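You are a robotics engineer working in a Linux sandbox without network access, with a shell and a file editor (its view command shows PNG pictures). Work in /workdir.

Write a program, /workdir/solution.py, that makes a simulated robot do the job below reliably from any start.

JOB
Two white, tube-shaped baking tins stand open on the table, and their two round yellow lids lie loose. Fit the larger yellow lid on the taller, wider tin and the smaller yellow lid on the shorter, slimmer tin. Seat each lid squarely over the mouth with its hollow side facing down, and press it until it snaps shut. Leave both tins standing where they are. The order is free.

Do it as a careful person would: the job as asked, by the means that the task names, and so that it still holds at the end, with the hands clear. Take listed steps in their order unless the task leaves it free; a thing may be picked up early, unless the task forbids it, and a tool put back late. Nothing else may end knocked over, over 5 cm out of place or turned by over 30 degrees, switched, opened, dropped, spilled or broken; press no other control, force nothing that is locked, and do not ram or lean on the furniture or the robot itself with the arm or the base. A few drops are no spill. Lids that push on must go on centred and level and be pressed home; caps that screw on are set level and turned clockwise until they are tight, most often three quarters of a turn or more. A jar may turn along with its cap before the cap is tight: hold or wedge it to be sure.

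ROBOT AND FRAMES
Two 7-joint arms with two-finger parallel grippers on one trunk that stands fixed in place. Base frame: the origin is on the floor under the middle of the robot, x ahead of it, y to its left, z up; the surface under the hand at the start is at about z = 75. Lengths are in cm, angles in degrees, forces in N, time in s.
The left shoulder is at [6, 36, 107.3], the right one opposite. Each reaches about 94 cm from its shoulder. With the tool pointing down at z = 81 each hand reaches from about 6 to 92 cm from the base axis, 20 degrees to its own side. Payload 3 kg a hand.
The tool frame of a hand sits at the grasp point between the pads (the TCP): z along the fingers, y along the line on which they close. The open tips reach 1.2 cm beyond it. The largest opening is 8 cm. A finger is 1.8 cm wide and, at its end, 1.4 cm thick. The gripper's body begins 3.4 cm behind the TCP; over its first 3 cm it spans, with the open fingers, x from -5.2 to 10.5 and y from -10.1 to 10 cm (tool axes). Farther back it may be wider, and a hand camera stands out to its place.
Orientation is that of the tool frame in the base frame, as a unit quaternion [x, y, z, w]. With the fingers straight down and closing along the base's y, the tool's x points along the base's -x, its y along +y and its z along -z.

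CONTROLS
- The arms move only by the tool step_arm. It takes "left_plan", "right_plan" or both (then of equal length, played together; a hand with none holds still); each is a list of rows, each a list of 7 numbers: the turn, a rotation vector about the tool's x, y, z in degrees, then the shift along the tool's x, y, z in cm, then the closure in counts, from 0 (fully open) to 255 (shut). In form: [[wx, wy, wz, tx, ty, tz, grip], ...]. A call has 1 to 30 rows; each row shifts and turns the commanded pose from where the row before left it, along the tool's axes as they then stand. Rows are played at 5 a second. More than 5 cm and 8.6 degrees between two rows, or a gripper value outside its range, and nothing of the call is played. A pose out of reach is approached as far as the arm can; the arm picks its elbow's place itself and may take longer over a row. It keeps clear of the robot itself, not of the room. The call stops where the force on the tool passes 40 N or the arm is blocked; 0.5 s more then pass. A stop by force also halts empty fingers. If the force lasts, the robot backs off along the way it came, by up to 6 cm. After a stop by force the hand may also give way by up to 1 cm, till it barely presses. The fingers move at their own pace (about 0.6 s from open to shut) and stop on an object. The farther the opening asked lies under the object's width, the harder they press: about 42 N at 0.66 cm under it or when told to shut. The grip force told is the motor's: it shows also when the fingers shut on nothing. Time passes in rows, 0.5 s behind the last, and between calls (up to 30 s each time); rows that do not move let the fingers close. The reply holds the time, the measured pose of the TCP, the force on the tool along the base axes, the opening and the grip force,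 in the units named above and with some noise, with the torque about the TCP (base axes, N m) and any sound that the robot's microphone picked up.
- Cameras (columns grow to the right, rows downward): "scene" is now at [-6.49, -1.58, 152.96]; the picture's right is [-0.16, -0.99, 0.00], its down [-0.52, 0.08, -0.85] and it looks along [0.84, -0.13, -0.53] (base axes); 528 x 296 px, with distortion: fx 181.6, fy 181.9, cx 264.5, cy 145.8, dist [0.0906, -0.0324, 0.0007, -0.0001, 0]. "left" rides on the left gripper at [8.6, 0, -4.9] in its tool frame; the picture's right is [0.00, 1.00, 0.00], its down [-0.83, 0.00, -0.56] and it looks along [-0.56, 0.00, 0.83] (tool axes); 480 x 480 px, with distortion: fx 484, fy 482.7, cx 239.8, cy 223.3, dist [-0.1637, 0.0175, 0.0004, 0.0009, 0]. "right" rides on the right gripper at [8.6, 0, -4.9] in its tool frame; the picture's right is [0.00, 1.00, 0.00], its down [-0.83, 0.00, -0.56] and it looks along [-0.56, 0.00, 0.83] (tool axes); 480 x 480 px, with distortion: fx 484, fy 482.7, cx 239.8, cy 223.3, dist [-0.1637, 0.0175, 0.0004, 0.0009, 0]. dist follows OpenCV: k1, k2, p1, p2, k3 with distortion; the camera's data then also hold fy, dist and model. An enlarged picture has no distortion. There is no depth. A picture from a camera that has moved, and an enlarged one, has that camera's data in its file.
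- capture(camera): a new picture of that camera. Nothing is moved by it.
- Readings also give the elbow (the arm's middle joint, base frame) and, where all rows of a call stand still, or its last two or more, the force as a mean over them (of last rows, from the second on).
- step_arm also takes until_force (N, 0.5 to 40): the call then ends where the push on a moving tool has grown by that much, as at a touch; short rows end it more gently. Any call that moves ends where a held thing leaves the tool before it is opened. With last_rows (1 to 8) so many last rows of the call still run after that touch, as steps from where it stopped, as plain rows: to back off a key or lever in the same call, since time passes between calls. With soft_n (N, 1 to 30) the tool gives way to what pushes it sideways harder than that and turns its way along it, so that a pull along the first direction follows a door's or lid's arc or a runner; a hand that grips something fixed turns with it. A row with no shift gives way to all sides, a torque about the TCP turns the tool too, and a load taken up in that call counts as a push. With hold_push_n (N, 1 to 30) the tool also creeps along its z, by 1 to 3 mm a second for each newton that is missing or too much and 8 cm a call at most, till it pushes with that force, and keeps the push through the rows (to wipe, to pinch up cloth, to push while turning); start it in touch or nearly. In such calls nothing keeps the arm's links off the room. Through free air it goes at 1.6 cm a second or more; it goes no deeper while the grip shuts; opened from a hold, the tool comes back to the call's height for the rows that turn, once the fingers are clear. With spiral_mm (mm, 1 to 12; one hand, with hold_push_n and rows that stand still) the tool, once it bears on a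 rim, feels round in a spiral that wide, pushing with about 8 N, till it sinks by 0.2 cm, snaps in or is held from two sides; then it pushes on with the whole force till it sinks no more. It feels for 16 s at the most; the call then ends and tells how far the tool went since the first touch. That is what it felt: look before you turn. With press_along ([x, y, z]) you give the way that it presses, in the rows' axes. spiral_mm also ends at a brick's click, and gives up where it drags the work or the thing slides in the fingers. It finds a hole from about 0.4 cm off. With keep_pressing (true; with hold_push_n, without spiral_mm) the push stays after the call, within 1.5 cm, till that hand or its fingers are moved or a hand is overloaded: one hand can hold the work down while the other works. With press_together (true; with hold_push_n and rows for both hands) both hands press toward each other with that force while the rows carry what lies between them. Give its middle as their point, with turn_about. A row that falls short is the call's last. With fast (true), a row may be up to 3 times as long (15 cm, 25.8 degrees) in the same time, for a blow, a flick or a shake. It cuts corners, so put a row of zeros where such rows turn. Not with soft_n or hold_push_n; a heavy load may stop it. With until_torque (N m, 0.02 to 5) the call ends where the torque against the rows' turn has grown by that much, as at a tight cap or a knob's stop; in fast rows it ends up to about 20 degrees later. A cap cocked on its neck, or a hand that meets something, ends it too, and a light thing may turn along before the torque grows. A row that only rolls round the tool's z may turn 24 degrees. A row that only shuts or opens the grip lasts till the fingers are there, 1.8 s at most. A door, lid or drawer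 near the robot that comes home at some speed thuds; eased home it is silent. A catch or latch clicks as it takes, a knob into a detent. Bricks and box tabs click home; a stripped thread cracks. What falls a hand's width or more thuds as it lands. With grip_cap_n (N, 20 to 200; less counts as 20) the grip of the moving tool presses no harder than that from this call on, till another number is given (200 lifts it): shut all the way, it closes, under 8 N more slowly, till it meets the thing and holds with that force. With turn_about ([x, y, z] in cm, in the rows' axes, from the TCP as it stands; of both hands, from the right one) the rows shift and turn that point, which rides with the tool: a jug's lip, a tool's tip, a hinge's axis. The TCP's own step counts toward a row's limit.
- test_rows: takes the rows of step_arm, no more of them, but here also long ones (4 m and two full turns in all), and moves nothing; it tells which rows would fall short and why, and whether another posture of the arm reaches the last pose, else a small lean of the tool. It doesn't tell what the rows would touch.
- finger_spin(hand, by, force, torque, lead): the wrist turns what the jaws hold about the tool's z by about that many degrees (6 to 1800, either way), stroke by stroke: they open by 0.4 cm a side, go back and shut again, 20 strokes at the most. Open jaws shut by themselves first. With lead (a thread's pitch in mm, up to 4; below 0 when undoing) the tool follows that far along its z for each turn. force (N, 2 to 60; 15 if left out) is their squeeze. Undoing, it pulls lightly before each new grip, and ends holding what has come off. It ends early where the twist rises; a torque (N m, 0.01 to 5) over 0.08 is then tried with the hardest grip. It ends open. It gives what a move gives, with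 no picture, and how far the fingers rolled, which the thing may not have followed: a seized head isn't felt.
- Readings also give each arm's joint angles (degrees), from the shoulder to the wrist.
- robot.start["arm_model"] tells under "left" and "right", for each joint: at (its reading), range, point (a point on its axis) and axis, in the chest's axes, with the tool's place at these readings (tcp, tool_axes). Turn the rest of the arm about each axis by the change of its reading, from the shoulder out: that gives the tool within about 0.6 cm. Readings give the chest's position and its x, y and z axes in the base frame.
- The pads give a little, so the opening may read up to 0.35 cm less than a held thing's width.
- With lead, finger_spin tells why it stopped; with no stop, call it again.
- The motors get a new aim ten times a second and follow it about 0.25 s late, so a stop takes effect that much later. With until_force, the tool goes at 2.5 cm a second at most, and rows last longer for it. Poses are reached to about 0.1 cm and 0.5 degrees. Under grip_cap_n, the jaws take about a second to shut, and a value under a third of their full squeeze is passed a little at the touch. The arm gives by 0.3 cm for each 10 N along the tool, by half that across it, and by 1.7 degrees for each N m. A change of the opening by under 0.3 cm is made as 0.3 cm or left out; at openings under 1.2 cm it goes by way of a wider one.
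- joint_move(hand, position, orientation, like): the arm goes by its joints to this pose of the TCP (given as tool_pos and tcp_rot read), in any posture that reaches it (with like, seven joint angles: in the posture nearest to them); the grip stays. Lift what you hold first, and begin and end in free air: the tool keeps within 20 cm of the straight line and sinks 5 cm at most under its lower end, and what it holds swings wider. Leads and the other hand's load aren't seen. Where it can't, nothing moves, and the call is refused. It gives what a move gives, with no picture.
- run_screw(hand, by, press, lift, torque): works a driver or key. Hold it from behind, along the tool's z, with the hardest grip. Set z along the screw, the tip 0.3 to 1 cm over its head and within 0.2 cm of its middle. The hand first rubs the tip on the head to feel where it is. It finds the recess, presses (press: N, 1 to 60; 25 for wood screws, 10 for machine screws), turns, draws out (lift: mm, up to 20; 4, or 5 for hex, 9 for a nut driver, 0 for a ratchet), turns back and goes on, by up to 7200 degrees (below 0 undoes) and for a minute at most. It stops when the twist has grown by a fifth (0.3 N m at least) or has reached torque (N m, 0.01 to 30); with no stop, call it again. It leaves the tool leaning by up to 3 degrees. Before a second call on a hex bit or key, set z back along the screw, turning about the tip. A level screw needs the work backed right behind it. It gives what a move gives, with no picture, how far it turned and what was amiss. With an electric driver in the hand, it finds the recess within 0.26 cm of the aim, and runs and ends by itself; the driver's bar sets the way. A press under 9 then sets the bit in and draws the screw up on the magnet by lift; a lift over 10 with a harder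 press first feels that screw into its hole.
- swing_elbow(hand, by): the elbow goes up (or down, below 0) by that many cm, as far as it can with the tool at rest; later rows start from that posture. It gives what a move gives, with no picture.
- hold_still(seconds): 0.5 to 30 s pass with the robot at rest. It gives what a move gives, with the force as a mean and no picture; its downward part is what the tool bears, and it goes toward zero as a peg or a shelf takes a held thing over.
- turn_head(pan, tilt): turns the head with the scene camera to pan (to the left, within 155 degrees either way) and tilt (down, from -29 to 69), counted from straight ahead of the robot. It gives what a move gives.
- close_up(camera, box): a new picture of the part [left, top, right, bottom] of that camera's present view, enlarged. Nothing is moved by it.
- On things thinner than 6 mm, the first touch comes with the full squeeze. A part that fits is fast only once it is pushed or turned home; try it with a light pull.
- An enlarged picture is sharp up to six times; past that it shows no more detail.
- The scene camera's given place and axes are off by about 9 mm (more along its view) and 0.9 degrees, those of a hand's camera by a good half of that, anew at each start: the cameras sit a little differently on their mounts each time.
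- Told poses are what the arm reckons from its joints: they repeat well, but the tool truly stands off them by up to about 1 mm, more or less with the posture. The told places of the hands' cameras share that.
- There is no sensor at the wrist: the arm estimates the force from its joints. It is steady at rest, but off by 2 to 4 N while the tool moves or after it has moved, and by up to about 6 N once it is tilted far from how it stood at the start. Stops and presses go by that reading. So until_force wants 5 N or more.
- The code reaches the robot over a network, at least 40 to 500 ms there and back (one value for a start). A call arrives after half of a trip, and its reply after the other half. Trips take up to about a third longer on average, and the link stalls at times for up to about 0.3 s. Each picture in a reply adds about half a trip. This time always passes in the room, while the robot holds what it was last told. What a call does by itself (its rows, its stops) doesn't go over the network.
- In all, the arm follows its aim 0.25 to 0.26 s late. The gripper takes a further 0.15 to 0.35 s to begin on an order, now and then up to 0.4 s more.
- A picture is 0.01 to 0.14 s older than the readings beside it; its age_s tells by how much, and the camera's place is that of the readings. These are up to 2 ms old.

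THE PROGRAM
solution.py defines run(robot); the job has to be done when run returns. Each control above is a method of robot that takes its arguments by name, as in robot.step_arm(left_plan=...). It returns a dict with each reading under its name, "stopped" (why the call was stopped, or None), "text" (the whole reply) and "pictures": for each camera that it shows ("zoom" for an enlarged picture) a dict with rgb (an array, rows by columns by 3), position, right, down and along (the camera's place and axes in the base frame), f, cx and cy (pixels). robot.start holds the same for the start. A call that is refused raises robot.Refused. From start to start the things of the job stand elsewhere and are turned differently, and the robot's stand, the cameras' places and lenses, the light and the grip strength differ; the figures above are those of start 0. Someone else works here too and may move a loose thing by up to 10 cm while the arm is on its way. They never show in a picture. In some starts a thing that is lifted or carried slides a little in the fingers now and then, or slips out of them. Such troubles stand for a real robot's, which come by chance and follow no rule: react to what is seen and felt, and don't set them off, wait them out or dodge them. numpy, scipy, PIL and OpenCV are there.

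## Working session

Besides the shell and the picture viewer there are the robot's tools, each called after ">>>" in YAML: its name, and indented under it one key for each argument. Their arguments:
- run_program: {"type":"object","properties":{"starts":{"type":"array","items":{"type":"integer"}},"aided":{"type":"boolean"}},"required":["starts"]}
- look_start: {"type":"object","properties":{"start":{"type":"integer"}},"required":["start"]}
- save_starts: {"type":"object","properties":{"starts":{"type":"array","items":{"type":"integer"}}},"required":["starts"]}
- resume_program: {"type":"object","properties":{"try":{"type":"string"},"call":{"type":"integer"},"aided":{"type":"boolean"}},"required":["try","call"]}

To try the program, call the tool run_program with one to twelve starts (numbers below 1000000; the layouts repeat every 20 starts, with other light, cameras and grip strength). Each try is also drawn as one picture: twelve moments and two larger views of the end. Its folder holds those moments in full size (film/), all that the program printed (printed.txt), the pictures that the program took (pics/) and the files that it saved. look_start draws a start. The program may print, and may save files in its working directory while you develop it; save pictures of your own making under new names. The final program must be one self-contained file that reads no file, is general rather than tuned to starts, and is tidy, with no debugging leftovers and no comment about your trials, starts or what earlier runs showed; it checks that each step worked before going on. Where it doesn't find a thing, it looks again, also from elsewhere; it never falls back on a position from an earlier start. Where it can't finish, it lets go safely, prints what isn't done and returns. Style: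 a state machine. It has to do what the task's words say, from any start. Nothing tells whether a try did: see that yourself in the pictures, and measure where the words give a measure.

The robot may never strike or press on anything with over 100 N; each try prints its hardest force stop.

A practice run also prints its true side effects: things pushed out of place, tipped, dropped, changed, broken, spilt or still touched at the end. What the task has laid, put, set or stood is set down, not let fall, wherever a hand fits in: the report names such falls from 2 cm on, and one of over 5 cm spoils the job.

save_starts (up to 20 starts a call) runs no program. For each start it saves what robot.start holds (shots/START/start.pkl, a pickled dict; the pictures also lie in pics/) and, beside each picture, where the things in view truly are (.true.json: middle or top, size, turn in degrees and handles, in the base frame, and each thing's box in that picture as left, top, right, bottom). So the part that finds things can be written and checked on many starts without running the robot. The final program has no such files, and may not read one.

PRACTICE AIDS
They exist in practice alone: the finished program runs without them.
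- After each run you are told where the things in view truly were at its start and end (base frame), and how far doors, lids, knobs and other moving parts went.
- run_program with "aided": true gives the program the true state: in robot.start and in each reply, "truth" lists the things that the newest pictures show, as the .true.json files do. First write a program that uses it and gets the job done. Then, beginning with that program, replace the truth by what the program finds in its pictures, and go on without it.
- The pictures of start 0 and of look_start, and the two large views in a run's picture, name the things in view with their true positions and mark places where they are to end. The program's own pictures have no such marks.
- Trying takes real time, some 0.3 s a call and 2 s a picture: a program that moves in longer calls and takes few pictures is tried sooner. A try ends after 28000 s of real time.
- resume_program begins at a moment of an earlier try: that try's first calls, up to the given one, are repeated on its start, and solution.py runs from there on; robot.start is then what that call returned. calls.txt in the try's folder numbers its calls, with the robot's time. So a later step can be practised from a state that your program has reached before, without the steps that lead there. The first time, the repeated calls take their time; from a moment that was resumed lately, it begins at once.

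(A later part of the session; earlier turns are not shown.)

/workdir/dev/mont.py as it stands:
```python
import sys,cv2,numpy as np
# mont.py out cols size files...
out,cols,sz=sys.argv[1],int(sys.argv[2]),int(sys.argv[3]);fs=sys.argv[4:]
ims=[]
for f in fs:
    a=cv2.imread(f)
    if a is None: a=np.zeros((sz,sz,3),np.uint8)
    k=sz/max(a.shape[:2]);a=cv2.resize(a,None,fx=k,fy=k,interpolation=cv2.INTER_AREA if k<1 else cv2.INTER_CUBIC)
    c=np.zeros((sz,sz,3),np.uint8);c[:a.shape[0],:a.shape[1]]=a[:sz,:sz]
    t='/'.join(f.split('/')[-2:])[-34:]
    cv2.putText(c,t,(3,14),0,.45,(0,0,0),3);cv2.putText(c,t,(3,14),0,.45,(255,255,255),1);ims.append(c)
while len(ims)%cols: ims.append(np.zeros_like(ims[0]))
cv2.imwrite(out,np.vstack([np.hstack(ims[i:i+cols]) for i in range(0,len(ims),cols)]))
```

```bash
cd /workdir && sed -n 1,380p src/d_job.py
```

```text
# ---------------------------------------------------------------- the job

WORKSPACE = np.array([66.0, 0.0, TABLE]), (36.0, 62.0)      # its middle, and how far it extends in x and y
HOVER = 3.0             # a held lid waits this high over the rim
HOOK_TILT = 7.0         # the near side of a lid goes on first, lower by this angle
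HOOK_GAP = 0.15         # it passes the rim this far outside
HOOK_DEPTH = 0.35
FACET = 22.5            # the crown of a lid has flats this far apart
LEVEL = 6.0             # a lid that leans less than this counts as lying level
RAMP_TILT = 32          # tilted this far, the fingertips get under the edge of a lid on its tin
LOW_TILT = 22           # with the fingers on the table, more tilt would put the camera down


class State(Enum):
    CHOOSE = auto()
    SURVEY = auto()
    SEARCH = auto()
    PLAN = auto()
    MEASURE_TIN = auto()
    MEASURE_LID = auto()
    GRASP = auto()
    CARRY = auto()
    SEAT = auto()
    RELEASE = auto()
    INSPECT = auto()
    NUDGE = auto()
    FLATTEN = auto()
    PRESS = auto()
    DRAG = auto()
    PINCH = auto()
    STAND_UP = auto()
    TOPPLE = auto()
    PUT_DOWN = auto()
    RECOVER = auto()
    GIVE_UP = auto()
    FINISH = auto()
    DONE = auto()


# How often a state may come up for one lid; 60 for all the others.
VISITS = {State.SURVEY: 30, State.SEARCH: 2, State.MEASURE_TIN: 10, State.GRASP: 24, State.NUDGE: 12, State.PRESS: 12,
          State.DRAG: 8, State.PINCH: 8, State.TOPPLE: 8, State.PUT_DOWN: 8, State.RELEASE: 20}


class Job:
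    """Each state is a method that does one step, checks it and gives the next state."""

    def __init__(self, robot):
        self.robot = robot
        self.arms = [Arm(robot, "left"), Arm(robot, "right")]
        self.waiting = [LARGE, SMALL]   # the large tin first: the small lid could fall into it
        self.closed = []
        self.tins = {}                  # the middle of each mouth, as last seen
        self.measured = {}              # for a tin, the arm whose camera has measured it
        self.kind = self.lid = None
        self.other_lids = []
        self.ground = None
        self.held = None                # the lid's middle and axis in the tool frame
        self.origin = None              # the pose in which it was picked up
        self.visits = Counter()
        self.ruled_out = []             # places where a closer look found nothing

    def run(self):
        state = State.CHOOSE
        while state is not State.DONE:
            self.visits[state] += 1
            if self.visits[state] > VISITS.get(state, 60):
                state = State.GIVE_UP
            try:
                state = getattr(self, state.name.lower())()
            except (Interrupted, self.robot.Refused) as trouble:
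                print(f"{state.name}: {trouble}")
                self.arm.aim_here()
                state = {State.GIVE_UP: State.CHOOSE, State.FINISH: State.DONE}.get(state, State.RECOVER)
        for kind in (LARGE, SMALL):
            print(f"The {kind.name} lid", "is pressed home." if kind in self.closed else "is NOT fitted.")

    # ------------------------------------------------------------ helpers

    @property
    def tin(self):
        return self.tins[self.kind]

    @property
    def lid_top(self):
        return self.lid[:3] + LID_HEIGHT / 2 * UP

    def lid_is_on_tin(self):
        return self.lid[2] > self.kind.rim - 3

    def holding(self):
        return self.held is not None and self.arm.squeeze > 4 and self.arm.width > 0.15

    def note_hold(self, lid):
        """Remember how a lid in this pose lies in the hand."""
        self.held = self.arm.rotation.T @ (lid[:3] - self.arm.place), self.arm.rotation.T @ axis_of(lid)

    def posts(self, own_tin=True, lids=True):
        """What the hand has to keep clear of; a tin that only the head has seen gets more room."""
        tins = [Post(centre, kind.lid + (0 if kind in self.measured else 2.0), kind.rim + 0.5)
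                for kind, centre in self.tins.items() if own_tin or kind is not self.kind]
        return tins + self.other_lids if lids else tins

    def easiest(self, options, opening, **which_posts):
        """Of some options, each an effort and poses, the easiest poses that the arm can take without touching."""
        arm, posts, fit = self.arm, self.posts(**which_posts), []
        for effort, poses in options:
            if all(map(arm.reaches, poses)) and not arm.has_bumped(poses[0]):
                hull = arm.hull(poses, opening)
                if clearance(hull, posts) > 0.5:
                    fit.append((effort + 3000 * self.ground.clutter(hull), poses))
        fit.sort(key=lambda option: option[0])
        return next((poses for _, poses in fit[:60] if arm.can_follow(poses)), None)

    def approaches(self, poses_for, target, tilts, turns=None):
        """Options for each yaw and tilt: a hand that is straight and faces the target has it easiest."""
        return [(abs(turn) + 4 * tilt, poses_for(self.arm.bearing(target) + turn, tilt))
                for turn, tilt in product(turns or self.arm.turns(10), tilts)]

    def take_arm(self, arm):
        """Work on with this arm, the other one aside."""
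        if arm is not self.arm:
            self.arm.park()
            self.arm = arm

    def nearest_arm(self, place):
        return min(self.arms, key=lambda arm: apart(place, arm.shoulder))

    def stand_to_see(self, target, distance, turn=0.0, angle=31.0, least_tilt=0):
        """Point the hand's camera at a target, turned off its bearing; tell whether that was in reach."""
        arm = self.arm
        yaw = arm.bearing(target) + turn
        poses = [viewing(target, yaw, tilt, distance, angle) for tilt in range(least_tilt, 46, 3)]
        pose = next(filter(arm.reaches, poses), None)
        if pose is None or abs(turn) > 60 and not arm.can_follow([pose]):
            return False
        arm.closure = OPEN
        arm.travel(pose)
        return True

    def allowed(self, what, place):
        middle, span = WORKSPACE
        return ((np.abs(place[:2] - middle[:2]) < span).all()
                and not any(what == other and apart(place, spot) < 3 for other, spot in self.ruled_out))

    def note_tins(self, view, centre, span):
        """Take the places of open tins from a view; one that is already measured shows how far its camera is off."""
        for kind in (LARGE, SMALL):
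            others = [place for other, place in self.tins.items() if other is not kind]
            known = self.tins.get(kind)
            found = [(score, place) for score, place in find_tins(view, kind, centre, span)
                     if score > 0.55 and self.allowed("tin", place) and all(apart(place, o) > 5.5 for o in others)
                     and (known is None or apart(place, known) < 15)]
            if found and kind not in self.closed:
                place = max(found, key=lambda candidate: candidate[0])[1]
                if kind in self.measured and apart(place, known) < 5:
                    view.position = view.position + known - place
                else:
                    self.tins[kind] = place
                    self.measured.pop(kind, None)

    def note_lids(self, view, slack):
        """Take the lids' poses from a view; tell whether it shows the present one."""
        lids = [lid for lid in find_lids(view, self.tins, slack) if self.allowed("lid", lid.pose)]
        self.lid = next((lid.pose for lid in lids if lid.kind is self.kind), None)
        self.other_lids = [Post(lid.pose[:3], lid.kind.lid, TABLE + LID_HEIGHT)
                           for lid in lids if lid.kind in self.waiting][:1] or self.other_lids
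        return self.lid is not None

    def head_view(self):
        """An enlarged picture of the workspace from the head."""
        self.robot.turn_head(pan=0, tilt=45)
        view = View(self.robot.capture(camera="scene")["pictures"]["scene"])
        middle, (_, half_width) = WORKSPACE
        size = np.array(view.rgb.shape[1::-1]) - 1.0
        half = size / size[0] * min(half_width * view.scale(middle) * 1.1, size[0] / 2)
        centre = np.clip(view.project(middle), half, size - half)
        box = np.r_[centre - half, centre + half].tolist()
        return View(self.robot.close_up(camera="scene", box=box)["pictures"]["zoom"])

    # ------------------------------------------------------------ finding

    def choose(self):
        if not self.waiting:
            return State.FINISH
        self.kind = self.waiting.pop(0)
        self.other_lids, self.ruled_out = [], []
        self.visits.clear()
        for arm in self.arms:
            arm.snapped = False
        return State.SURVEY

    def survey(self):
        """Find tins and lids roughly with the head's camera, and map the bare table."""
        for arm in self.arms:
            self.take_arm(arm)
        self.arm.park()
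        view = self.head_view()
        self.note_tins(view, *WORKSPACE)
        seen = self.note_lids(view, 2.5)
        own_lid = [Post(self.lid[:3], self.kind.lid, self.lid_top[2])] if seen else []
        self.ground = Ground(view, self.posts() + own_lid)
        return State.PLAN if seen and self.kind in self.tins else State.SEARCH

    def search(self):
        """Look over the table from above with the hands' cameras for what the head doesn't see."""
        middle, _ = WORKSPACE
        spots = [middle + [x, y, 0] for y in (50, 25, 0, -25, -50) for x in (-18, 0, 18)]
        if self.kind in self.tins:
            spots = sorted([at_height(self.tin, TABLE), *spots], key=lambda spot: apart(spot, self.tin))
        for spot in spots:
            self.take_arm(self.nearest_arm(spot))
            if self.stand_to_see(spot, 44, angle=25):
                view = self.arm.look()
                self.note_tins(view, spot, (20, 25))
                if (self.lid is not None or self.note_lids(view, 2.0)) and self.kind in self.tins:
                    del self.visits[State.SEARCH]
                    return State.PLAN
        self.ruled_out.clear()
        return State.SURVEY

    def plan(self):
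        """Choose the arm: the tin must be in its reach, and a lid is best taken from straight above."""
        def stretch(arm):
            to_lid, to_tin = apart(self.lid, arm.shoulder), apart(self.tin, arm.shoulder)
            return max(to_lid + 7, to_tin) + 5 * max(to_tin - 84, 0) - 3 * (self.measured.get(self.kind) is arm)

        if self.lid_is_on_tin():
            self.take_arm(self.measured.get(self.kind) or self.nearest_arm(self.lid))
            return State.INSPECT
        self.take_arm(min(self.arms, key=stretch))
        return State.MEASURE_LID if self.measured.get(self.kind) is self.arm else State.MEASURE_TIN

    def measure_tin(self):
        """Find the tin with the hand's camera and measure it; what fails that twice is no such tin."""
        kind, arm, mount = self.kind, self.arm, self.arm.mount
        for _ in range(2):
            mouth = self.recognise_tin()
            if mouth is None:
                break
            centre = self.triangulate(mouth)
            if centre is not None:
                self.tins[kind], self.measured[kind] = centre, arm
                return State.PLAN
            arm.mount = mount
        self.ruled_out.append(("tin", self.tins.pop(kind)))
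        self.measured.pop(kind, None)
        return State.SURVEY

    def recognise_tin(self):
        """The tin's mouth, seen from one side or another near where it is expected, or None."""
        for turn in (0, 40, -40):
            if self.stand_to_see(self.tin, 30, turn, least_tilt=9):
                mouth = fit_mouth(self.arm.look(), self.kind, self.tin, 12.0, (0.95, 1.0, 1.05))
                if mouth is not None and label_score(mouth.view, self.kind, mouth.centre, 1.3) > 0.4:
                    return mouth
        return None

    def triangulate(self, first):
        """The mouth's middle from more views, or None. They also tell how the camera sits on the hand."""
        kind, arm, mouths = self.kind, self.arm, [first]
        arm.mount, centre, misfit = calibrate(mouths, kind)
        for turn, distance, angle in ((50, 21, 31), (-50, 21, 31), (0, 17, 38)):
            if misfit < 0.06 and self.stand_to_see(centre, distance, turn, angle):
                mouth = fit_mouth(arm.look_closely(centre, kind.radius + 1.5), kind, centre, 1.5, (0.96, 1.0, 1.04))
                if mouth is not None:
                    mouths.append(mouth)
                    arm.mount, centre, misfit = calibrate(mouths, kind)
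        return centre if misfit < 0.06 and len(mouths) > 2 else None

    def measure_lid(self):
        """See the lid from above and decide how to take it."""
        arm, expected = self.arm, self.lid
        target = at_height(expected, TABLE + LID_HEIGHT / 2)

        def hindrance(turn):
            pose = viewing(target, arm.bearing(target) + turn, 0, 29)
            sights = np.linspace(circle(target, self.kind.lid, 12), pose.place + pose.rotation @ CAMERA, 16)
            return abs(turn) + 40 * sum(clearance(sight, self.posts()) < 0 for sight in sights.swapaxes(0, 1))

        stands = (turn for turn in sorted(arm.turns(50), key=hindrance) if self.stand_to_see(target, 29, turn))
        views = (arm.look() for _ in islice(stands, 3))
        if not any(self.note_lids(view, 1.2) for view in views):
            if self.lid is not None:
                return State.DRAG
            self.ruled_out.append(("lid", expected))
            return State.SURVEY
        standing = lean_of(self.lid) > 75
        if standing and axis_of(self.lid) @ axis_of(expected) < 0:
            self.lid[3:] *= -1      # its outline doesn't tell the top from the hollow side
        if apart(self.lid, expected) > 4 or self.lid_is_on_tin():
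            return State.PLAN
        return State.TOPPLE if standing else State.GRASP

    # ------------------------------------------------------------ taking the lid to the tin

    def crown_pose(self, yaw, back):
        """The pose in which the fingertips pass just under the lid's top, this far behind its middle."""
        return Pose(self.lid_top + (TIP - 0.15) * UP - back * heading(yaw), yaw, 0)

    def grasp_poses(self, yaw, tilt):
        """The pose in which the lid is held, and others that the hand needs room for."""
        if self.kind is LARGE:
            return [self.crown_pose(yaw + turn, back) for turn, back in ((0, 1.15), (-FACET / 3, 2.7), (FACET / 3, 0))]
        depth = bringing(lowest_tip(tilt), self.lid_top - (LID_HEIGHT - 0.25) * UP, yaw, tilt).place[2]
        return [bringing([0, 0, 0.55], self.lid_top, yaw, tilt).at(depth)]

    def grasp(self):
        """Feel the lid's top, take hold of it and check the hold."""
        arm, kind = self.arm, self.kind
        poses = self.easiest(self.approaches(self.grasp_poses, self.lid, [0] if kind is LARGE else [0, 6, 12, 18]), 8.0)
        if poses is None or lean_of(self.lid) > 2 * LEVEL:
            return State.DRAG
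        _, yaw, tilt = hold = poses[0]
        arm.travel(hold.at(TRAVEL))
        arm.descend(hold.shifted(5.5 * UP))
        view, expected = arm.look(), self.lid
        lid = fit_lid(view, view.yellowness(), kind, expected, [1, 1, 0.3, 3, 3], reaches=(0.8, 0.4, 0.2, 0.1))
        if lid.support < 0.55 or apart(lid.pose, expected) > 1:
            return State.MEASURE_LID
        self.lid = lid.pose
        top = self.feel_top(yaw, tilt)
        if top is None:
            return State.PINCH
        if top > TABLE + LID_HEIGHT + 0.4:
            return State.DRAG
        self.lid = np.r_[self.lid[:2], top - LID_HEIGHT / 2, 0, 0]
        if kind is LARGE:
            self.take_by_crown(yaw)
        else:
            self.take_by_skirt(yaw, tilt)
        self.note_hold(self.lid)
        self.origin = arm.aim
        return State.CARRY if self.holding() else State.RECOVER

    def feel_top(self, yaw, tilt):
        """The height of the lid's top by touch, or None where the fingers sink into its hollow."""
        arm = self.arm
        tip = lowest_tip(tilt)
        pose = bringing(tip, self.lid_top - 0.8 * heading(yaw), yaw, tilt)
        arm.closure = 200
        arm.descend(pose.shifted(1.0 * UP))
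        touched = arm.move(pose.shifted(-1.0 * UP), step=0.2, until_force=5)
        top = (arm.place + arm.rotation @ tip)[2]
        arm.move(pose.shifted(1.0 * UP))
        return top if touched and top > self.lid[2] + 0.2 else None

    def take_by_crown(self, yaw):
        """The large lid is wider than the jaws: they rest on its shoulder and take its crown just behind the middle.

        How near the middle they get depends on how the crown's facets lie, so they try at several yaws.
        """
        arm = self.arm
        yaws = [yaw - FACET / 3, yaw, yaw + FACET / 3]
        arm.closure = OPEN
        arm.move(self.crown_pose(yaws[0], 2.7).shifted(UP), step=0.5)
        arm.descend(self.crown_pose(yaws[0], 2.7), step=0.4)
        best = min(yaws, key=self.slide_up)
        if best != yaws[-1]:
            self.slide_up(best)
        eased = arm.aim.shifted(-0.2 * heading(best))
        arm.move(eased, eased.shifted(-0.35 * UP))
        arm.grip(16)
        arm.grip(16)

    def slide_up(self, yaw):
        """Slide the open jaws up to the crown, which centres it; tell how far ahead of them its middle stays."""
        arm = self.arm
        arm.move(*(self.crown_pose(yaw, back).shifted(-0.7 * arm.error[2] * UP) for back in (2.2, 1.15)), step=0.3)
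        view, expected = arm.look(), self.lid + np.r_[0.3 * heading(yaw), 0, 0]
        lid = fit_lid(view, view.yellowness(), LARGE, expected, [1, 1, 0.1, 0.3, 0.3], reaches=(0.6, 0.3, 0.1, 0.1))
        if lid.support < 0.5:
            raise Interrupted("the lid isn't between the jaws")
        self.lid[:2] = lid.pose[:2]
        return (self.lid[:3] - arm.place) @ heading(yaw)

    def take_by_skirt(self, yaw, tilt):
        arm, (hold,) = self.arm, self.grasp_poses(yaw, tilt)
        arm.grip(OPEN)
```

```bash
cd /workdir && sed -n 380,730p src/d_job.py
```

```text
        arm.grip(OPEN)
        arm.move(hold.shifted(2.5 * UP))
        arm.descend(hold.shifted(-arm.error), step=0.5)
        arm.grip(60)
        arm.grip(60)

    def seating(self, yaw, lean, outside, height):
        """The pose that holds the lid at a lean, its near edge this far outside the rim and this high over it."""
        centre, axis = self.held
        backward = np.array([1.0, 0, 0]) - axis[0] * axis
        edge = centre + self.kind.radius * backward / np.linalg.norm(backward) - LID_HEIGHT / 2 * axis
        tilt = lean - np.degrees(np.arctan2(axis[0], -axis[2]))
        return bringing(edge, self.tin - (self.kind.radius + outside) * heading(yaw) + height * UP, yaw, tilt)

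    def hook_way(self):
        """The yaw and the lid's lean for putting it on, or None."""
        arm, posts = self.arm, self.posts(own_tin=False)
        ways = product(range(-110, 111, 10), np.arange(HOOK_TILT, 30, 1.0))
        for turn, lean in sorted(ways, key=lambda way: abs(way[0]) + 4 * way[1]):
            yaw = arm.bearing(self.tin) + turn
            poses = [self.seating(yaw, lean, -0.3, height) for height in (HOVER, -1.3)]
            if all(map(arm.reaches, poses)) and clearance(arm.hull(poses, 8.0), posts) > 0.5:
                return yaw, lean
        return None

    def see_held_lid(self, view):
        """The pose of the lid in the fingers, where it may have slid, or None."""
        arm, yellow = self.arm, view.yellowness()
        centre, axis = self.held
        prior = pose_from(arm.place + arm.rotation @ centre, arm.rotation @ axis)
        fits = [fit_lid(view, yellow, self.kind, prior, [0.6, 0.6, 0.3, 3, 3], reaches=(0.8, 0.4, 0.2, 0.1, 0.1))]
        fits += [fit_patch(view, yellow, self.kind, border, prior, [1, 1, 1, 10, 10])
                 for border in yellow_patches(view, yellow)[:1]]
        best = fits[0] if fits[0].support > fits[-1].support - 0.1 else fits[-1]
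        return best.pose if best.support > 0.5 and np.linalg.norm(best.pose[:3] - prior[:3]) < 3 else None

    def carry(self):
        """Bring the lid over the tin and see both in one picture, till they are in line."""
        arm = self.arm
        way = self.hook_way()
        if way is None:
            return State.PUT_DOWN
        hover = self.seating(*way, HOOK_GAP, HOVER)
        if apart(hover.place, arm.place) > 2:
            level = max(hover.place[2], LARGE.rim + 5.5)
            arm.move(arm.aim.at(level), hover.at(level), step=3.0)
        arm.move(hover, step=2.0)
        view = arm.look()
        lid = self.see_held_lid(view)
        if lid is None or not self.holding():
            return State.RECOVER
        self.note_hold(lid)
        hidden = cv2.convexHull(view.project(posed(lid_points(self.kind) * 1.06, lid)).astype(np.int32))
        clear = cv2.fillConvexPoly(np.ones(view.rgb.shape[:2], np.float32), hidden, 0)
        mouth = fit_mouth(view, self.kind, self.tin, 1.5, clear=clear)
        if mouth is None:
            del self.measured[self.kind]
            return State.PUT_DOWN
        self.tins[self.kind] = mouth.centre
        return State.SEAT if apart(self.seating(*way, HOOK_GAP, HOVER).place, hover.place) < 1.0 else State.CARRY

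    def seat(self):
        """Hook the lid's near side over the rim, draw it up to the neck, level it and let it down."""
        arm = self.arm
        way = self.hook_way()
        if way is None:
            return State.PUT_DOWN
        yaw, lean = way
        arm.move(self.seating(yaw, lean, HOOK_GAP, 0.6), step=1.0)
        leans = [angle for angle in np.arange(lean, -1, -1.0) if arm.reaches(self.seating(yaw, angle, -0.3, -1.3))]
        path = [self.seating(yaw, lean, HOOK_GAP, -HOOK_DEPTH),
                *(self.seating(yaw, angle, -0.15, -HOOK_DEPTH) for angle in leans)]
        if leans[-1] < 3:
            path.append(self.seating(yaw, leans[-1], -0.1, -1.0))
        arm.move(*(pose.shifted(-arm.error) for pose in path), step=0.2, turn=1.5, until_force=6)
        return State.RELEASE

    def release(self):
        """Let go and see that the lid stays behind; one that sticks in the open jaws is levered off."""
        arm = self.arm
        resting = arm.aim
        arm.grip(OPEN if arm.width > 3 else AJAR)
        arm.move(resting.shifted(3 * UP), step=1.5)
        lid = self.see_held_lid(arm.look())
        if lid is not None and np.linalg.norm(lid[:3] - arm.place - arm.rotation @ self.held[0]) < 1:
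            arm.move(resting.shifted(-0.5 * UP), step=0.3, until_force=8)
            heel, tilt = lowest_tip(1), min(resting.tilt + 15, LOW_TILT if resting.place[2] < SMALL.rim else 45)
            arm.move(bringing(heel, arm.place + arm.rotation @ heel - 0.2 * UP, resting.yaw, tilt), turn=2.0)
            return State.RELEASE
        self.held = None
        if resting.place[2] < SMALL.rim - 3:
            return State.SURVEY
        self.lid = np.r_[self.tin, 0, 0]
        return State.INSPECT

    # ------------------------------------------------------------ closing the tin

    def see_lid_on_tin(self):
        """The lid's pose, or None; where glare spoils one view, others are tried."""
        expected, lids = at_height(self.lid, self.kind.rim), []
        for turn in (0, 30, -30):
            if all(lid.support < 0.7 for lid in lids) and self.stand_to_see(expected, 24, turn, least_tilt=6):
                view = self.arm.look_closely(expected, self.kind.lid + 3.5)
                lids += [lid for lid in find_lids(view, self.tins, 2.0) if lid.kind is self.kind]
        return max(lids, key=lambda lid: lid.support).pose if lids else None

    def inspect(self):
        """See how the lid sits on its tin."""
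        self.lid = self.see_lid_on_tin()
        if self.lid is None or not self.lid_is_on_tin():
            return State.SURVEY
        if any(apart(self.lid, tin) < kind.radius for kind, tin in self.tins.items() if kind is not self.kind):
            return State.GIVE_UP
        if apart(self.lid, self.tin) > self.kind.radius:
            self.tins[self.kind] = at_height(self.lid, self.kind.rim)
        if self.overlap() < 0.9:
            return self.remedy()
        self.tins[self.kind] = at_height(self.lid, self.kind.rim)
        if not self.arm.snapped:
            return State.PRESS
        self.closed.append(self.kind)
        return State.CHOOSE

    def overlap(self):
        """How far the highest point of the lid's edge has come down over the rim."""
        return self.kind.rim - self.lid[2] + LID_HEIGHT / 2 - self.kind.skirt * np.sin(np.radians(lean_of(self.lid)))

    def remedy(self):
        """What to try on a lid that sits askew: what suits its pose best, unless that has been tried often."""
        if lean_of(self.lid) > 2 * LEVEL:
            remedies = [State.NUDGE]
        elif self.overlap() < 0.1:
            remedies = [State.NUDGE, State.FLATTEN, State.PRESS]
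        else:
            remedies = [State.PRESS, State.FLATTEN, State.NUDGE]
        return min(remedies, key=lambda remedy: self.visits[remedy] + 1.5 * remedies.index(remedy))

    def nudge(self):
        """A lid that hangs on one side: lift that side and push it in with the fingertips, till the other drops."""
        arm, kind, lid = self.arm, self.kind, self.lid
        more, rise = ((0.0, 1.0), (0.15, 1.4), (0.0, 0.0), (0.25, 0.5))[(self.visits[State.NUDGE] - 1) % 4]
        axis = axis_of(lid)
        low = heading(yaw_of(axis if lean_of(lid) > LEVEL else lid[:3] - self.tin))
        outward = low - (low @ axis) * axis
        outward /= np.linalg.norm(outward)
        shoulder, bead = (lid[:3] + kind.lid * outward + height * axis for height in (0.6, -0.9))
        neck = min(self.tin @ low, bead @ low - kind.lid + 0.1)
        self.tins[kind] = at_height(lid[:3] + (neck - lid[:3] @ low) * low, kind.rim)

        def from_below(yaw, tilt):
            under = at_height(self.tin + (kind.radius - 0.25) * low, bead[2] - 0.6)
            places = (at_height(shoulder + 0.9 * low, under[2]), under, at_height(under, kind.rim - 0.55 + more))
            return [bringing(lowest_tip(-1), place, yaw, tilt) for place in places]

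        def from_the_side(yaw, tilt):
            half = 0.9 if abs(heading(yaw) @ low) > 0.7 else 1.4
            start = shoulder + (half + 0.6) * low + (TIP - 1.3) * UP
            end = at_height(self.tin + (kind.lid + half - 0.25 - more) * low, start[2] + rise)
            return [Pose(place, yaw, tilt) for place in (start, start - 0.7 * low, end)]

        facing = (yaw_of(-low) - arm.bearing(self.tin) + 180) % 360 - 180
        square = (facing + 45) % 90 - 45
        sideways = self.approaches(from_the_side, self.tin, range(0, 42, 2), (square, square - 90, square + 90))
        lifting = [(-1, from_below(arm.bearing(self.tin) + facing, RAMP_TILT))] if rise else []
        poses = self.easiest(lifting + sideways, 0.0, own_tin=False)
        if poses is not None:
            start, contact, end = poses
            arm.closure = SHUT
            arm.travel(start.at(kind.rim + 5))
            if not arm.move(start, step=0.5, until_force=8):
                arm.move(contact, end, step=0.15, until_force=8)
            arm.move(arm.aim.shifted(1.2 * low), step=0.4)
        return State.INSPECT

    def push_down(self, spot, way, force):
        """Push a spot of the lid along a way with shut fingers, up to a force."""
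        arm = self.arm

        def poses_for(yaw, tilt):
            return [bringing(lowest_tip(tilt), place, yaw, tilt) for place in (spot + 0.5 * UP, spot + way)]

        options = self.approaches(poses_for, spot, range(0, 42, 2), range(-90, 91, 15))
        poses = self.easiest(options, 0.0, own_tin=False)
        if poses is not None:
            above, below = poses
            arm.closure = SHUT
            arm.travel(above.shifted(3 * UP))
            arm.descend(above)
            arm.move(below, step=0.135, until_force=force)
            arm.move(above, step=1.0)
        return State.INSPECT

    def flatten(self):
        """A lid that is caught on the rim at a slight lean: push its high side down and outward over the rim."""
        lean, uphill = lean_of(self.lid), -heading(yaw_of(axis_of(self.lid)))
        spot = self.lid_top + 0.75 * self.kind.skirt * min(lean / LEVEL, 1) * (uphill + np.radians(lean) * UP)
        return self.push_down(spot, at_height(spot + 0.3 * uphill, self.kind.rim + 0.45) - spot, 30)

    def press(self):
        """Press on the middle of the lid till it snaps."""
        return self.push_down(self.lid_top, -3.5 * UP, 30 if self.visits[State.PRESS] == 1 else 34)

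    # ------------------------------------------------------------ a lid that lies badly

    def spots(self, offsets, room):
        """Places for the lid, each with an effort: best near it, in the arm's reach, with room, off other things."""
        def effort(spot):
            crowding = sum(max(post.radius + 11 - apart(spot, post.centre), 0) ** 2 / 2 for post in self.posts())
            stretch = max(apart(spot, self.arm.shoulder) - 72, 0)
            return apart(spot, self.lid) + 5 * (crowding + stretch + 2 * max(room - self.ground.room(spot), 0))

        spots = at_height(self.lid, TABLE) + offsets
        return sorted(zip(map(effort, spots), spots), key=lambda pair: pair[0])

    def drag(self):
        """Bring the lid to a better spot: push it from behind or, with no room there, draw it by its top."""
        kind, lid = self.kind, at_height(self.lid, TABLE)
        if self.lid[2] > TABLE + kind.lid + 1.5:
            return State.GIVE_UP

        def slides_to(spot):
            path = np.linspace(lid, spot, 12)
            return (self.ground.room(spot) >= min(kind.lid - 1, self.ground.room(lid))
                    and all(clearance(path, [post]) > min(kind.lid, clearance(path[:1], [post]) - 0.05)
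                            for post in self.posts(lids=False)))

        def poses_for(yaw, tilt, spot, ahead):
            pose = bringing(lowest_tip(tilt), lid + ahead * heading(yaw_of(spot - lid)) + 0.7 * UP, yaw, tilt)
            return [pose.shifted(share * (spot - lid)) for share in (0, 0.5, 1)]

        spots = [(effort, spot) for effort, spot in self.spots(circle(0, 8, 18), kind.lid + 5) if slides_to(spot)]
        touches = {-kind.lid - 2.2: 0} | {share * kind.lid: 450 + 300 * share for share in (-0.5, 0.2, 0.6, 0.9)}
        for arm in sorted(self.arms, key=lambda arm: apart(lid, arm.shoulder)):
            self.take_arm(arm)
            options = [(effort + touches[ahead] + abs(turn) / 2 + tilt,
                        poses_for(arm.bearing(lid) + turn, tilt, spot, ahead))
                       for (effort, spot), ahead, turn, tilt in product(spots, touches, arm.turns(20), (0, LOW_TILT))]
            poses = self.easiest(options, 0.0, lids=False)
            if poses is not None:
                arm.closure = SHUT
                arm.travel(poses[0].at(TRAVEL))
                arm.descend(poses[0].shifted((2 * (self.lid[2] - TABLE) + 1.2) * UP))
                arm.move(poses[0], step=0.3, until_force=6)
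                pressing = arm.aim.shifted(-0.3 * UP)
                arm.move(pressing, pressing.shifted(poses[-1].place - poses[0].place), step=0.6, until_force=20)
                arm.move(arm.aim.shifted(3 * UP), step=1.0)
                return State.SURVEY
        return State.GIVE_UP

    def pinch(self):
        """The lid lies hollow side up: take it by its wall, with the hand tilted as far as the table allows."""
        arm, kind = self.arm, self.kind

        def poses_for(yaw, tilt, side):
            wall = at_height(self.lid, TABLE + 0.55) + (kind.lid - 0.15) * heading(yaw + side)
            return [bringing([0, 0, 0.7], wall, yaw, tilt).at(bringing(lowest_tip(tilt), wall, yaw, tilt).place[2])]

        poses = self.easiest([option for side in (90, -90) for option in
                              self.approaches(partial(poses_for, side=side), self.lid, [LOW_TILT])], 2.2)
        if poses is None:
            return State.DRAG
        arm.closure = AJAR
        arm.travel(poses[0].at(TRAVEL))
        arm.descend(poses[0].shifted(3 * UP))
        arm.descend(poses[0].shifted(-arm.error), step=0.5)
        arm.grip(SHUT)
        arm.grip(SHUT)
        self.note_hold(np.r_[at_height(self.lid, TABLE + LID_HEIGHT / 2), 180, 0])
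        self.origin = arm.aim
        return State.STAND_UP if self.holding() else State.RECOVER

    def stand_up(self):
        """Turn the pinched lid upright and stand it on its edge, its hollow toward the hand."""
        arm, kind, (centre, _) = self.arm, self.kind, self.held

        def poses_for(spot, turn):
            standing = bringing(centre, spot + kind.lid * UP, arm.bearing(spot) + turn, LOW_TILT - 89.5)
            return [standing.shifted(4 * UP), standing, standing.shifted(3.5 * heading(standing.yaw))]

        spots = self.spots([[x, y, 0] for x, y in product(range(-24, 25, 3), repeat=2)], kind.lid + 10)
        poses = self.easiest([(4 * effort, poses_for(spot, arm.sign * turn))
                              for effort, spot in spots[:40] for turn in (-125, -100, 100)], 3.6)
        if poses is None:
            return State.GIVE_UP
        above, standing, clear = poses
        arm.move(arm.aim.at(TRAVEL), above.at(TRAVEL), step=3.0)
        arm.descend(above)
        arm.move(standing.shifted(-0.5 * UP), step=0.2, until_force=6)
        if not self.holding():
            return State.RECOVER
        arm.grip(140)
        arm.grip(140)
        self.held = None
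        arm.move(clear.at(arm.aim.place[2]), step=0.7)
        self.lid = pose_from(standing.place + standing.rotation @ centre, -heading(standing.yaw))
        return State.MEASURE_LID

    def topple(self):
        """Push over a lid that stands on its edge, so that the side that was taken for its top comes up."""
        arm, way = self.arm, -heading(yaw_of(axis_of(self.lid)))
        top = at_height(self.lid, TABLE + 2 * self.kind.lid - 0.3)

        def poses_for(yaw, tilt):
            return [Pose(top + far * way, yaw, tilt) for far in (-3.5, 1.5)]

        poses = self.easiest(self.approaches(poses_for, top, (0, 10, 20, 30, 40)), 0.0)
        if poses is None:
            return State.DRAG
        arm.closure = SHUT
        arm.travel(poses[0].at(TRAVEL))
        arm.descend(poses[0])
        arm.move(poses[1], step=0.7, until_force=8)
        return State.SURVEY

    # ------------------------------------------------------------ backing out

    def put_down(self):
        """Set the lid down where it came from."""
        self.arm.travel(self.origin.at(TRAVEL))
        self.arm.move(self.origin.shifted(0.1 * UP), step=0.5, until_force=6)
        return State.RELEASE

    def recover(self):
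        """After a stop or a slip: put down a lid that is still held, else draw back and look again."""
        arm = self.arm
        arm.grip(arm.closure)
        if self.holding():
            return State.PUT_DOWN
        self.held = None
        arm.grip(OPEN if arm.width > 3 else AJAR)
        arm.move(arm.aim.shifted(3 * UP), step=1.5)
        return State.SURVEY

    def give_up(self):
        print(f"Giving up on the {self.kind.name} lid.")
        if self.holding():
            self.put_down()
            self.release()
        return State.CHOOSE

    def finish(self):
        for arm in self.arms:
            arm.closure = OPEN
            self.take_arm(arm)
        self.arm.park()
        return State.DONE


def run(robot):
    Job(robot).run()
```

```bash
cd /workdir && ls runs/068_start301 runs/068_start301/* | head -120; cat dev/show.sh dev/brief.sh dev/build.sh dev/wrap.py
```

```text
runs/068_start301/00SURVEY.png
runs/068_start301/01SURVEY.png
runs/068_start301/02MEASURE_TIN.png
runs/068_start301/03MEASURE_TIN.png
runs/068_start301/04MEASURE_TIN.png
runs/068_start301/05MEASURE_TIN.png
runs/068_start301/06MEASURE_TIN.png
runs/068_start301/07MEASURE_TIN.png
runs/068_start301/08MEASURE_TIN.png
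runs/068_start301/09MEASURE_LID.png
runs/068_start301/10GRASP.png
runs/068_start301/11GRASP.png
runs/068_start301/12GRASP.png
runs/068_start301/13GRASP.png
runs/068_start301/14SURVEY.png
runs/068_start301/15SURVEY.png
runs/068_start301/16MEASURE_LID.png
runs/068_start301/17GRASP.png
runs/068_start301/18GRASP.png
runs/068_start301/19GRASP.png
runs/068_start301/20GRASP.png
runs/068_start301/21SURVEY.png
runs/068_start301/22SURVEY.png
runs/068_start301/23MEASURE_LID.png
runs/068_start301/24GRASP.png
runs/068_start301/25GRASP.png
runs/068_start301/26GRASP.png
runs/068_start301/27GRASP.png
runs/068_start301/28GRASP.png
runs/068_start301/29CARRY.png
runs/068_start301/30RELEASE.png
runs/068_start301/31INSPECT.png
runs/068_start301/32INSPECT.png
runs/068_start301/33INSPECT.png
runs/068_start301/34INSPECT.png
runs/068_start301/35SURVEY.png
runs/068_start301/36SURVEY.png
runs/068_start301/37MEASURE_TIN.png
runs/068_start301/38MEASURE_TIN.png
runs/068_start301/39MEASURE_TIN.png
runs/068_start301/40MEASURE_TIN.png
runs/068_start301/41MEASURE_TIN.png
runs/068_start301/42MEASURE_TIN.png
runs/068_start301/43MEASURE_TIN.png
runs/068_start301/44MEASURE_LID.png
runs/068_start301/45GRASP.png
runs/068_start301/46CARRY.png
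runs/068_start301/47RELEASE.png
runs/068_start301/48SURVEY.png
runs/068_start301/49SURVEY.png
runs/068_start301/50MEASURE_TIN.png
runs/068_start301/51MEASURE_TIN.png
runs/068_start301/52MEASURE_TIN.png
runs/068_start301/53MEASURE_TIN.png
runs/068_start301/54MEASURE_TIN.png
runs/068_start301/55MEASURE_TIN.png
runs/068_start301/56MEASURE_TIN.png
runs/068_start301/57MEASURE_LID.png
runs/068_start301/58GRASP.png
runs/068_start301/59CARRY.png
runs/068_start301/60RELEASE.png
runs/068_start301/61SURVEY.png
runs/068_start301/62SURVEY.png
runs/068_start301/63MEASURE_TIN.png
runs/068_start301/64MEASURE_TIN.png
runs/068_start301/65MEASURE_TIN.png
runs/068_start301/66MEASURE_TIN.png
runs/068_start301/67MEASURE_TIN.png
runs/068_start301/68MEASURE_TIN.png
runs/068_start301/69MEASURE_TIN.png
runs/068_start301/70MEASURE_LID.png
runs/068_start301/71GRASP.png
runs/068_start301/72SURVEY.png
runs/068_start301/73SURVEY.png
runs/068_start301/74MEASURE_LID.png
runs/068_start301/75GRASP.png
runs/068_start301/76CARRY.png
runs/068_start301/77RELEASE.png
runs/068_start301/78INSPECT.png
runs/068_start301/79INSPECT.png
runs/068_start301/80INSPECT.png
runs/068_start301/81INSPECT.png
runs/068_start301/calls.txt
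runs/068_start301/film.png
runs/068_start301/log.pkl
runs/068_start301/out.txt
runs/068_start301/printed.txt
runs/068_start301/solution.py

runs/068_start301:
00SURVEY.png
01SURVEY.png
02MEASURE_TIN.png
03MEASURE_TIN.png
04MEASURE_TIN.png
05MEASURE_TIN.png
06MEASURE_TIN.png
07MEASURE_TIN.png
08MEASURE_TIN.png
09MEASURE_LID.png
10GRASP.png
11GRASP.png
12GRASP.png
13GRASP.png
14SURVEY.png
15SURVEY.png
16MEASURE_LID.png
17GRASP.png
18GRASP.png
19GRASP.png
20GRASP.png
21SURVEY.png
22SURVEY.png
23MEASURE_LID.png
24GRASP.png
25GRASP.png
26GRASP.png
27GRASP.png
28GRASP.png
29CARRY.png
for d in /workdir/runs/$1_*; do echo "== $(basename $d)"; sed -e 's/the force on the tool changed by as much as was asked; the.*/force/' -e 's/stopped in row//' -e 's/; the commanded.*//' -e 's/the held thing left the tool/LOST/' $d/out.txt | cut -c1-${2:-130}; done
# only the unusual lines of a run
for d in /workdir/runs/$1_*; do echo "== $(basename $d)"; sed -e 's/stopped in row//' -e 's/; the comm.*//' -e 's/the held thing left the tool/LOST/' -e 's/ held \[[^]]*\] \[[^]]*\]//' $d/out.txt | grep -v -E "SURVEY>PLAN|MEASURE_TIN>PLAN|GRASP>CARRY|SEAT>RELEASE|RELEASE>INSPECT|INSPECT>CHOOSE|FINISH|PRESS>INSPECT snap|CARRY>SEAT|RECOVER>SURVEY|CARRY>None|NUDGE>INSPECT$|is pressed home${3:+|$3}" | cut -c1-${2:-130}; done
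cd /workdir; cat src/a_base.py src/b_vision.py src/c_arm.py src/d_job.py > final.py
if [ "$1" = final ]; then cp final.py solution.py; else cat final.py dev/wrap.py $1 > solution.py; fi
python3 -m py_compile solution.py; python3 -m pyflakes final.py 2>/dev/null; wc -l final.py


# ======== dev wrapper
import builtins,pickle,traceback
OUT=open('out.txt','w')
def print(*a): builtins.print(*a,file=OUT,flush=True)
np.set_printoptions(precision=2,suppress=True,linewidth=170)
def _things(T):
    out={}
    if not T: return out
    if isinstance(T,dict):
        L=[]
        for v in T.values():
            if isinstance(v,list): L+=v
            elif isinstance(v,dict): L+=v.get('things',[])
        T=L
    for t in T:
        if 'size' not in t: continue
        if t['name']=='cocoa tin': out['T']=t
        if 'powder tin' in t['name']: out['t']=t
        if t['name']=='lid' and max(t['size'])>8.3: out['L']=t
        if t['name']=='lid' and 6.6<max(t['size'])<7.1: out['l']=t
    return out
class Spy:
    def __init__(s,robot):
        s.r=robot;s.start=robot.start;s.Refused=robot.Refused;s.log=[];s.state='';s.n=0;s.T={};s.notes=[];s.last=robot.start
    def __getattr__(s,name):
        def call(**k):
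            assert s.n<480,'too many calls'
            r=getattr(s.r,name)(**k);s.n+=1
            if 'left_tool_pos' in r: s.last=r
            if name=='test_rows': s.notes+=[] if 'every row' in r['text'] else ['x']
            if name in('capture','close_up'):
                s.T.update(_things(r.get('truth')))
                s.log.append(dict(tag=f'{len(s.log):02d}{s.state}',cam=k['camera'],pic=list(r['pictures'].values())[-1] if name=='close_up' else r['pictures'][k['camera']],truth=r.get('truth'),state={a:b for a,b in s.last.items() if a not in('pictures','truth','text')}))
            for l in r['text'].split('\n'):
                if l.startswith('heard'): s.notes.append(l[7:30])
            if r.get('stopped'): s.notes.append('touch' if 'asked' in r['stopped'] else r['stopped'][17:70])
            return r
        return call
def _wrap(st):
    f=getattr(Job,st.name.lower(),None)
    if f is None: return
    def g(self):
        sp=self.robot;sp.state=st.name;n0=sp.n;nxt=None
        try:
            nxt=f(self);return nxt
        finally:
            k=self.kind;a=self.arm;tk,lk=('T','L') if k is LARGE else ('t','l');x=''
            if st.name in('SURVEY','SEARCH','MEASURE_TIN','CARRY') and k in self.tins:
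                x+=f' tin {self.tin[:2]}'+(f' e{self.tin[:2]-sp.T[tk]["centre"][:2]}' if tk in sp.T else '')
            if st.name in('SURVEY','SEARCH','MEASURE_LID','GRASP','INSPECT','STAND_UP') and self.lid is not None:
                x+=f' lid {self.lid[:3]} {lean_of(self.lid):.0f}'+(f' e{self.lid[:3]-sp.T[lk]["centre"]} {sp.T[lk]["tilt"]}' if lk in sp.T and st.name!='SURVEY' else '')
            if st.name in('GRASP','CARRY','PINCH') and self.held is not None:
                x+=f' held {self.held[0]} {np.degrees(self.held[1][:2]).round(1)} w{a.width} g{a.squeeze} y{a.aim.yaw:.0f} t{a.aim.tilt:.0f}'
                if st.name=='CARRY' and lk in sp.T: x+=f' e{a.rotation.T@(a.place+a.rotation@self.held[0]-sp.T[lk]["centre"])} {sp.T[lk]["tilt"]}'
            if st.name=='DRAG': x+=f' from {self.lid[:2]} to {a.aim.place[:2]} y{a.aim.yaw:.0f} t{a.aim.tilt:.0f}'
            if st.name not in('CHOOSE','PLAN'): print(f'{n0}/{len(sp.log)} {tk}{a.side[0]} {st.name}>{nxt and nxt.name}{x}',*sp.notes)
            sp.notes.clear()
    setattr(Job,st.name.lower(),g)
for _s in State: _wrap(_s)
def run(robot):
    sp=Spy(robot)
    try: Job(sp).run()
    except Exception: print(traceback.format_exc())
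    print('time',sp.last['time'])
    pickle.dump(sp.log,open('log.pkl','wb'))
    for e in sp.log: cv2.imwrite(e['tag']+'.png',e['pic']['rgb'][:,:,::-1])
```

```bash
cd /workdir && cut -c1-200 runs/068_start301/out.txt; python3 dev/mont.py /tmp/m.png 3 480 runs/068_start301/46CARRY.png runs/068_start301/59CARRY.png runs/068_start301/76CARRY.png
```

```text
0/2 Tr SURVEY>PLAN tin [61.   8.5] lid [62.49 23.1  76.3 ] 0
5/9 Tl MEASURE_TIN>PLAN tin [57.74  6.9 ]
16/10 Tl MEASURE_LID>GRASP lid [59.84 21.03 76.07] 0
18/14 Tl GRASP>CARRY lid [60.49 20.09 75.94] 0 held [-1.57 -0.02  1.8 ] [-0.5 -0. ] w7.77 g21.1 y-48 t0 touch
36/14 Tl CARRY>None tin [57.74  6.9 ] held [-1.57 -0.02  1.8 ] [-0.5 -0. ] w7.38 g0.1 y-43 t2 thud (left hand): the held thing left the tool; the comman
CARRY: stopped in row 8 (left hand): the held thing left the tool; the commanded pose is now the measured one
37/14 Tl RECOVER>SURVEY
40/16 Tr SURVEY>PLAN tin [57.74  6.9 ] lid [59.23 21.25 76.38] 0
44/17 Tl MEASURE_LID>GRASP lid [59.89 20.81 76.04] 0
46/21 Tl GRASP>None lid [60.56 19.77 75.93] 0 touch (left hand): the force on the tool passed its limit a
GRASP: stopped in row 2 (left hand): the force on the tool passed its limit at 40 N (the readings are from after the stop); the commanded pose is now the measured one
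62/21 Tl RECOVER>SURVEY
65/23 Tr SURVEY>PLAN tin [57.74  6.9 ] lid [59.98 20.28 76.16] 0
69/24 Tl MEASURE_LID>GRASP lid [60.41 19.78 76.06] 0
71/29 Tl GRASP>CARRY lid [61.1  18.19 75.93] 0 held [-1.63 -0.08  1.79] [-0.2 -0. ] w7.77 g16.7 y-74 t0 touch
91/30 Tl CARRY>SEAT tin [57.74  6.9 ] held [-1.71 -0.01  1.88] [0.9 0.4] w7.77 g17.0 y-29 t7
94/30 Tl SEAT>RELEASE
96/31 Tl RELEASE>INSPECT
99/33 Tl INSPECT>PRESS lid [57.77  6.8  87.15] 0
102/33 Tl PRESS>INSPECT snap touch
107/35 Tl INSPECT>CHOOSE lid [57.76  6.81 87.01] 0
110/37 tr SURVEY>PLAN tin [ 58.25 -25.75] lid [61.08 -5.62 76.27] 0
114/44 tr MEASURE_TIN>PLAN tin [ 54.64 -26.51]
125/45 tr MEASURE_LID>GRASP lid [57.94 -7.1  76.07] 0
127/46 tr GRASP>CARRY lid [58.02 -7.04 75.94] 0 held [-0.02  0.01  0.5 ] [ 0.3 -0. ] w6.72 g34.0 y39 t0 touch
139/47 tr CARRY>PUT_DOWN tin [ 54.64 -26.51] held [-0.11 -0.03  0.51] [ 0.7 -0.3] w6.72 g33.8 y11 t7
142/47 tr PUT_DOWN>RELEASE
145/48 tr RELEASE>SURVEY
148/50 tr SURVEY>PLAN tin [ 58.25 -25.75] lid [61.24 -5.61 76.17] 0
152/57 tr MEASURE_TIN>PLAN tin [ 54.61 -26.52]
163/58 tr MEASURE_LID>GRASP lid [58.05 -7.01 76.03] 0
165/59 tr GRASP>CARRY lid [58.09 -7.02 75.94] 0 held [-0.06  0.04  0.58] [0.1 0.1] w6.65 g29.8 y39 t0 touch
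177/60 tr CARRY>PUT_DOWN tin [ 54.61 -26.52] held [-0.14  0.01  0.7 ] [ 0.6 -0.2] w6.65 g30.0 y11 t7
180/60 tr PUT_DOWN>RELEASE
183/61 tr RELEASE>SURVEY
186/63 tr SURVEY>PLAN tin [ 58.25 -25.75] lid [61.2  -5.63 76.24] 0
190/70 tr MEASURE_TIN>PLAN tin [ 54.59 -26.55]
201/71 tr MEASURE_LID>GRASP lid [58.04 -7.13 76.03] 0
203/72 tr GRASP>CARRY lid [58.1  -7.08 75.92] 0 held [-0.09  0.05  0.51] [ 0.2 -0.2] w6.68 g29.6 y39 t0 touch
215/72 tr CARRY>None tin [ 54.59 -26.55] held [-0.09  0.05  0.51] [ 0.2 -0.2] w5.98 g0.0 y39 t0 (right hand): the held thing left the tool; the comma
CARRY: stopped in row 4 (right hand): the held thing left the tool; the commanded pose is now the measured one
216/72 tr RECOVER>SURVEY
219/74 tr SURVEY>PLAN tin [ 54.59 -26.55] lid [60.43 -5.97 76.04] 0
223/75 tr MEASURE_LID>GRASP lid [60.63 -6.43 76.  ] 0
225/76 tr GRASP>CARRY lid [60.73 -6.42 75.92] 0 held [0.09 0.02 0.6 ] [0.1 0. ] w6.75 g38.3 y48 t0 touch
237/77 tr CARRY>SEAT tin [ 54.58 -26.58] held [-0.   -0.07  0.7 ] [ 0.5 -0.3] w6.75 g38.0 y11 t7
240/77 tr SEAT>RELEASE
242/78 tr RELEASE>INSPECT
245/80 tr INSPECT>PRESS lid [ 54.57 -26.52  84.54] 0
248/80 tr PRESS>INSPECT snap touch
253/82 tr INSPECT>CHOOSE lid [ 54.6  -26.51  84.41] 0
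256/82 tr FINISH>DONE
The large lid is pressed home.
The small lid is pressed home.
time 363.4
```

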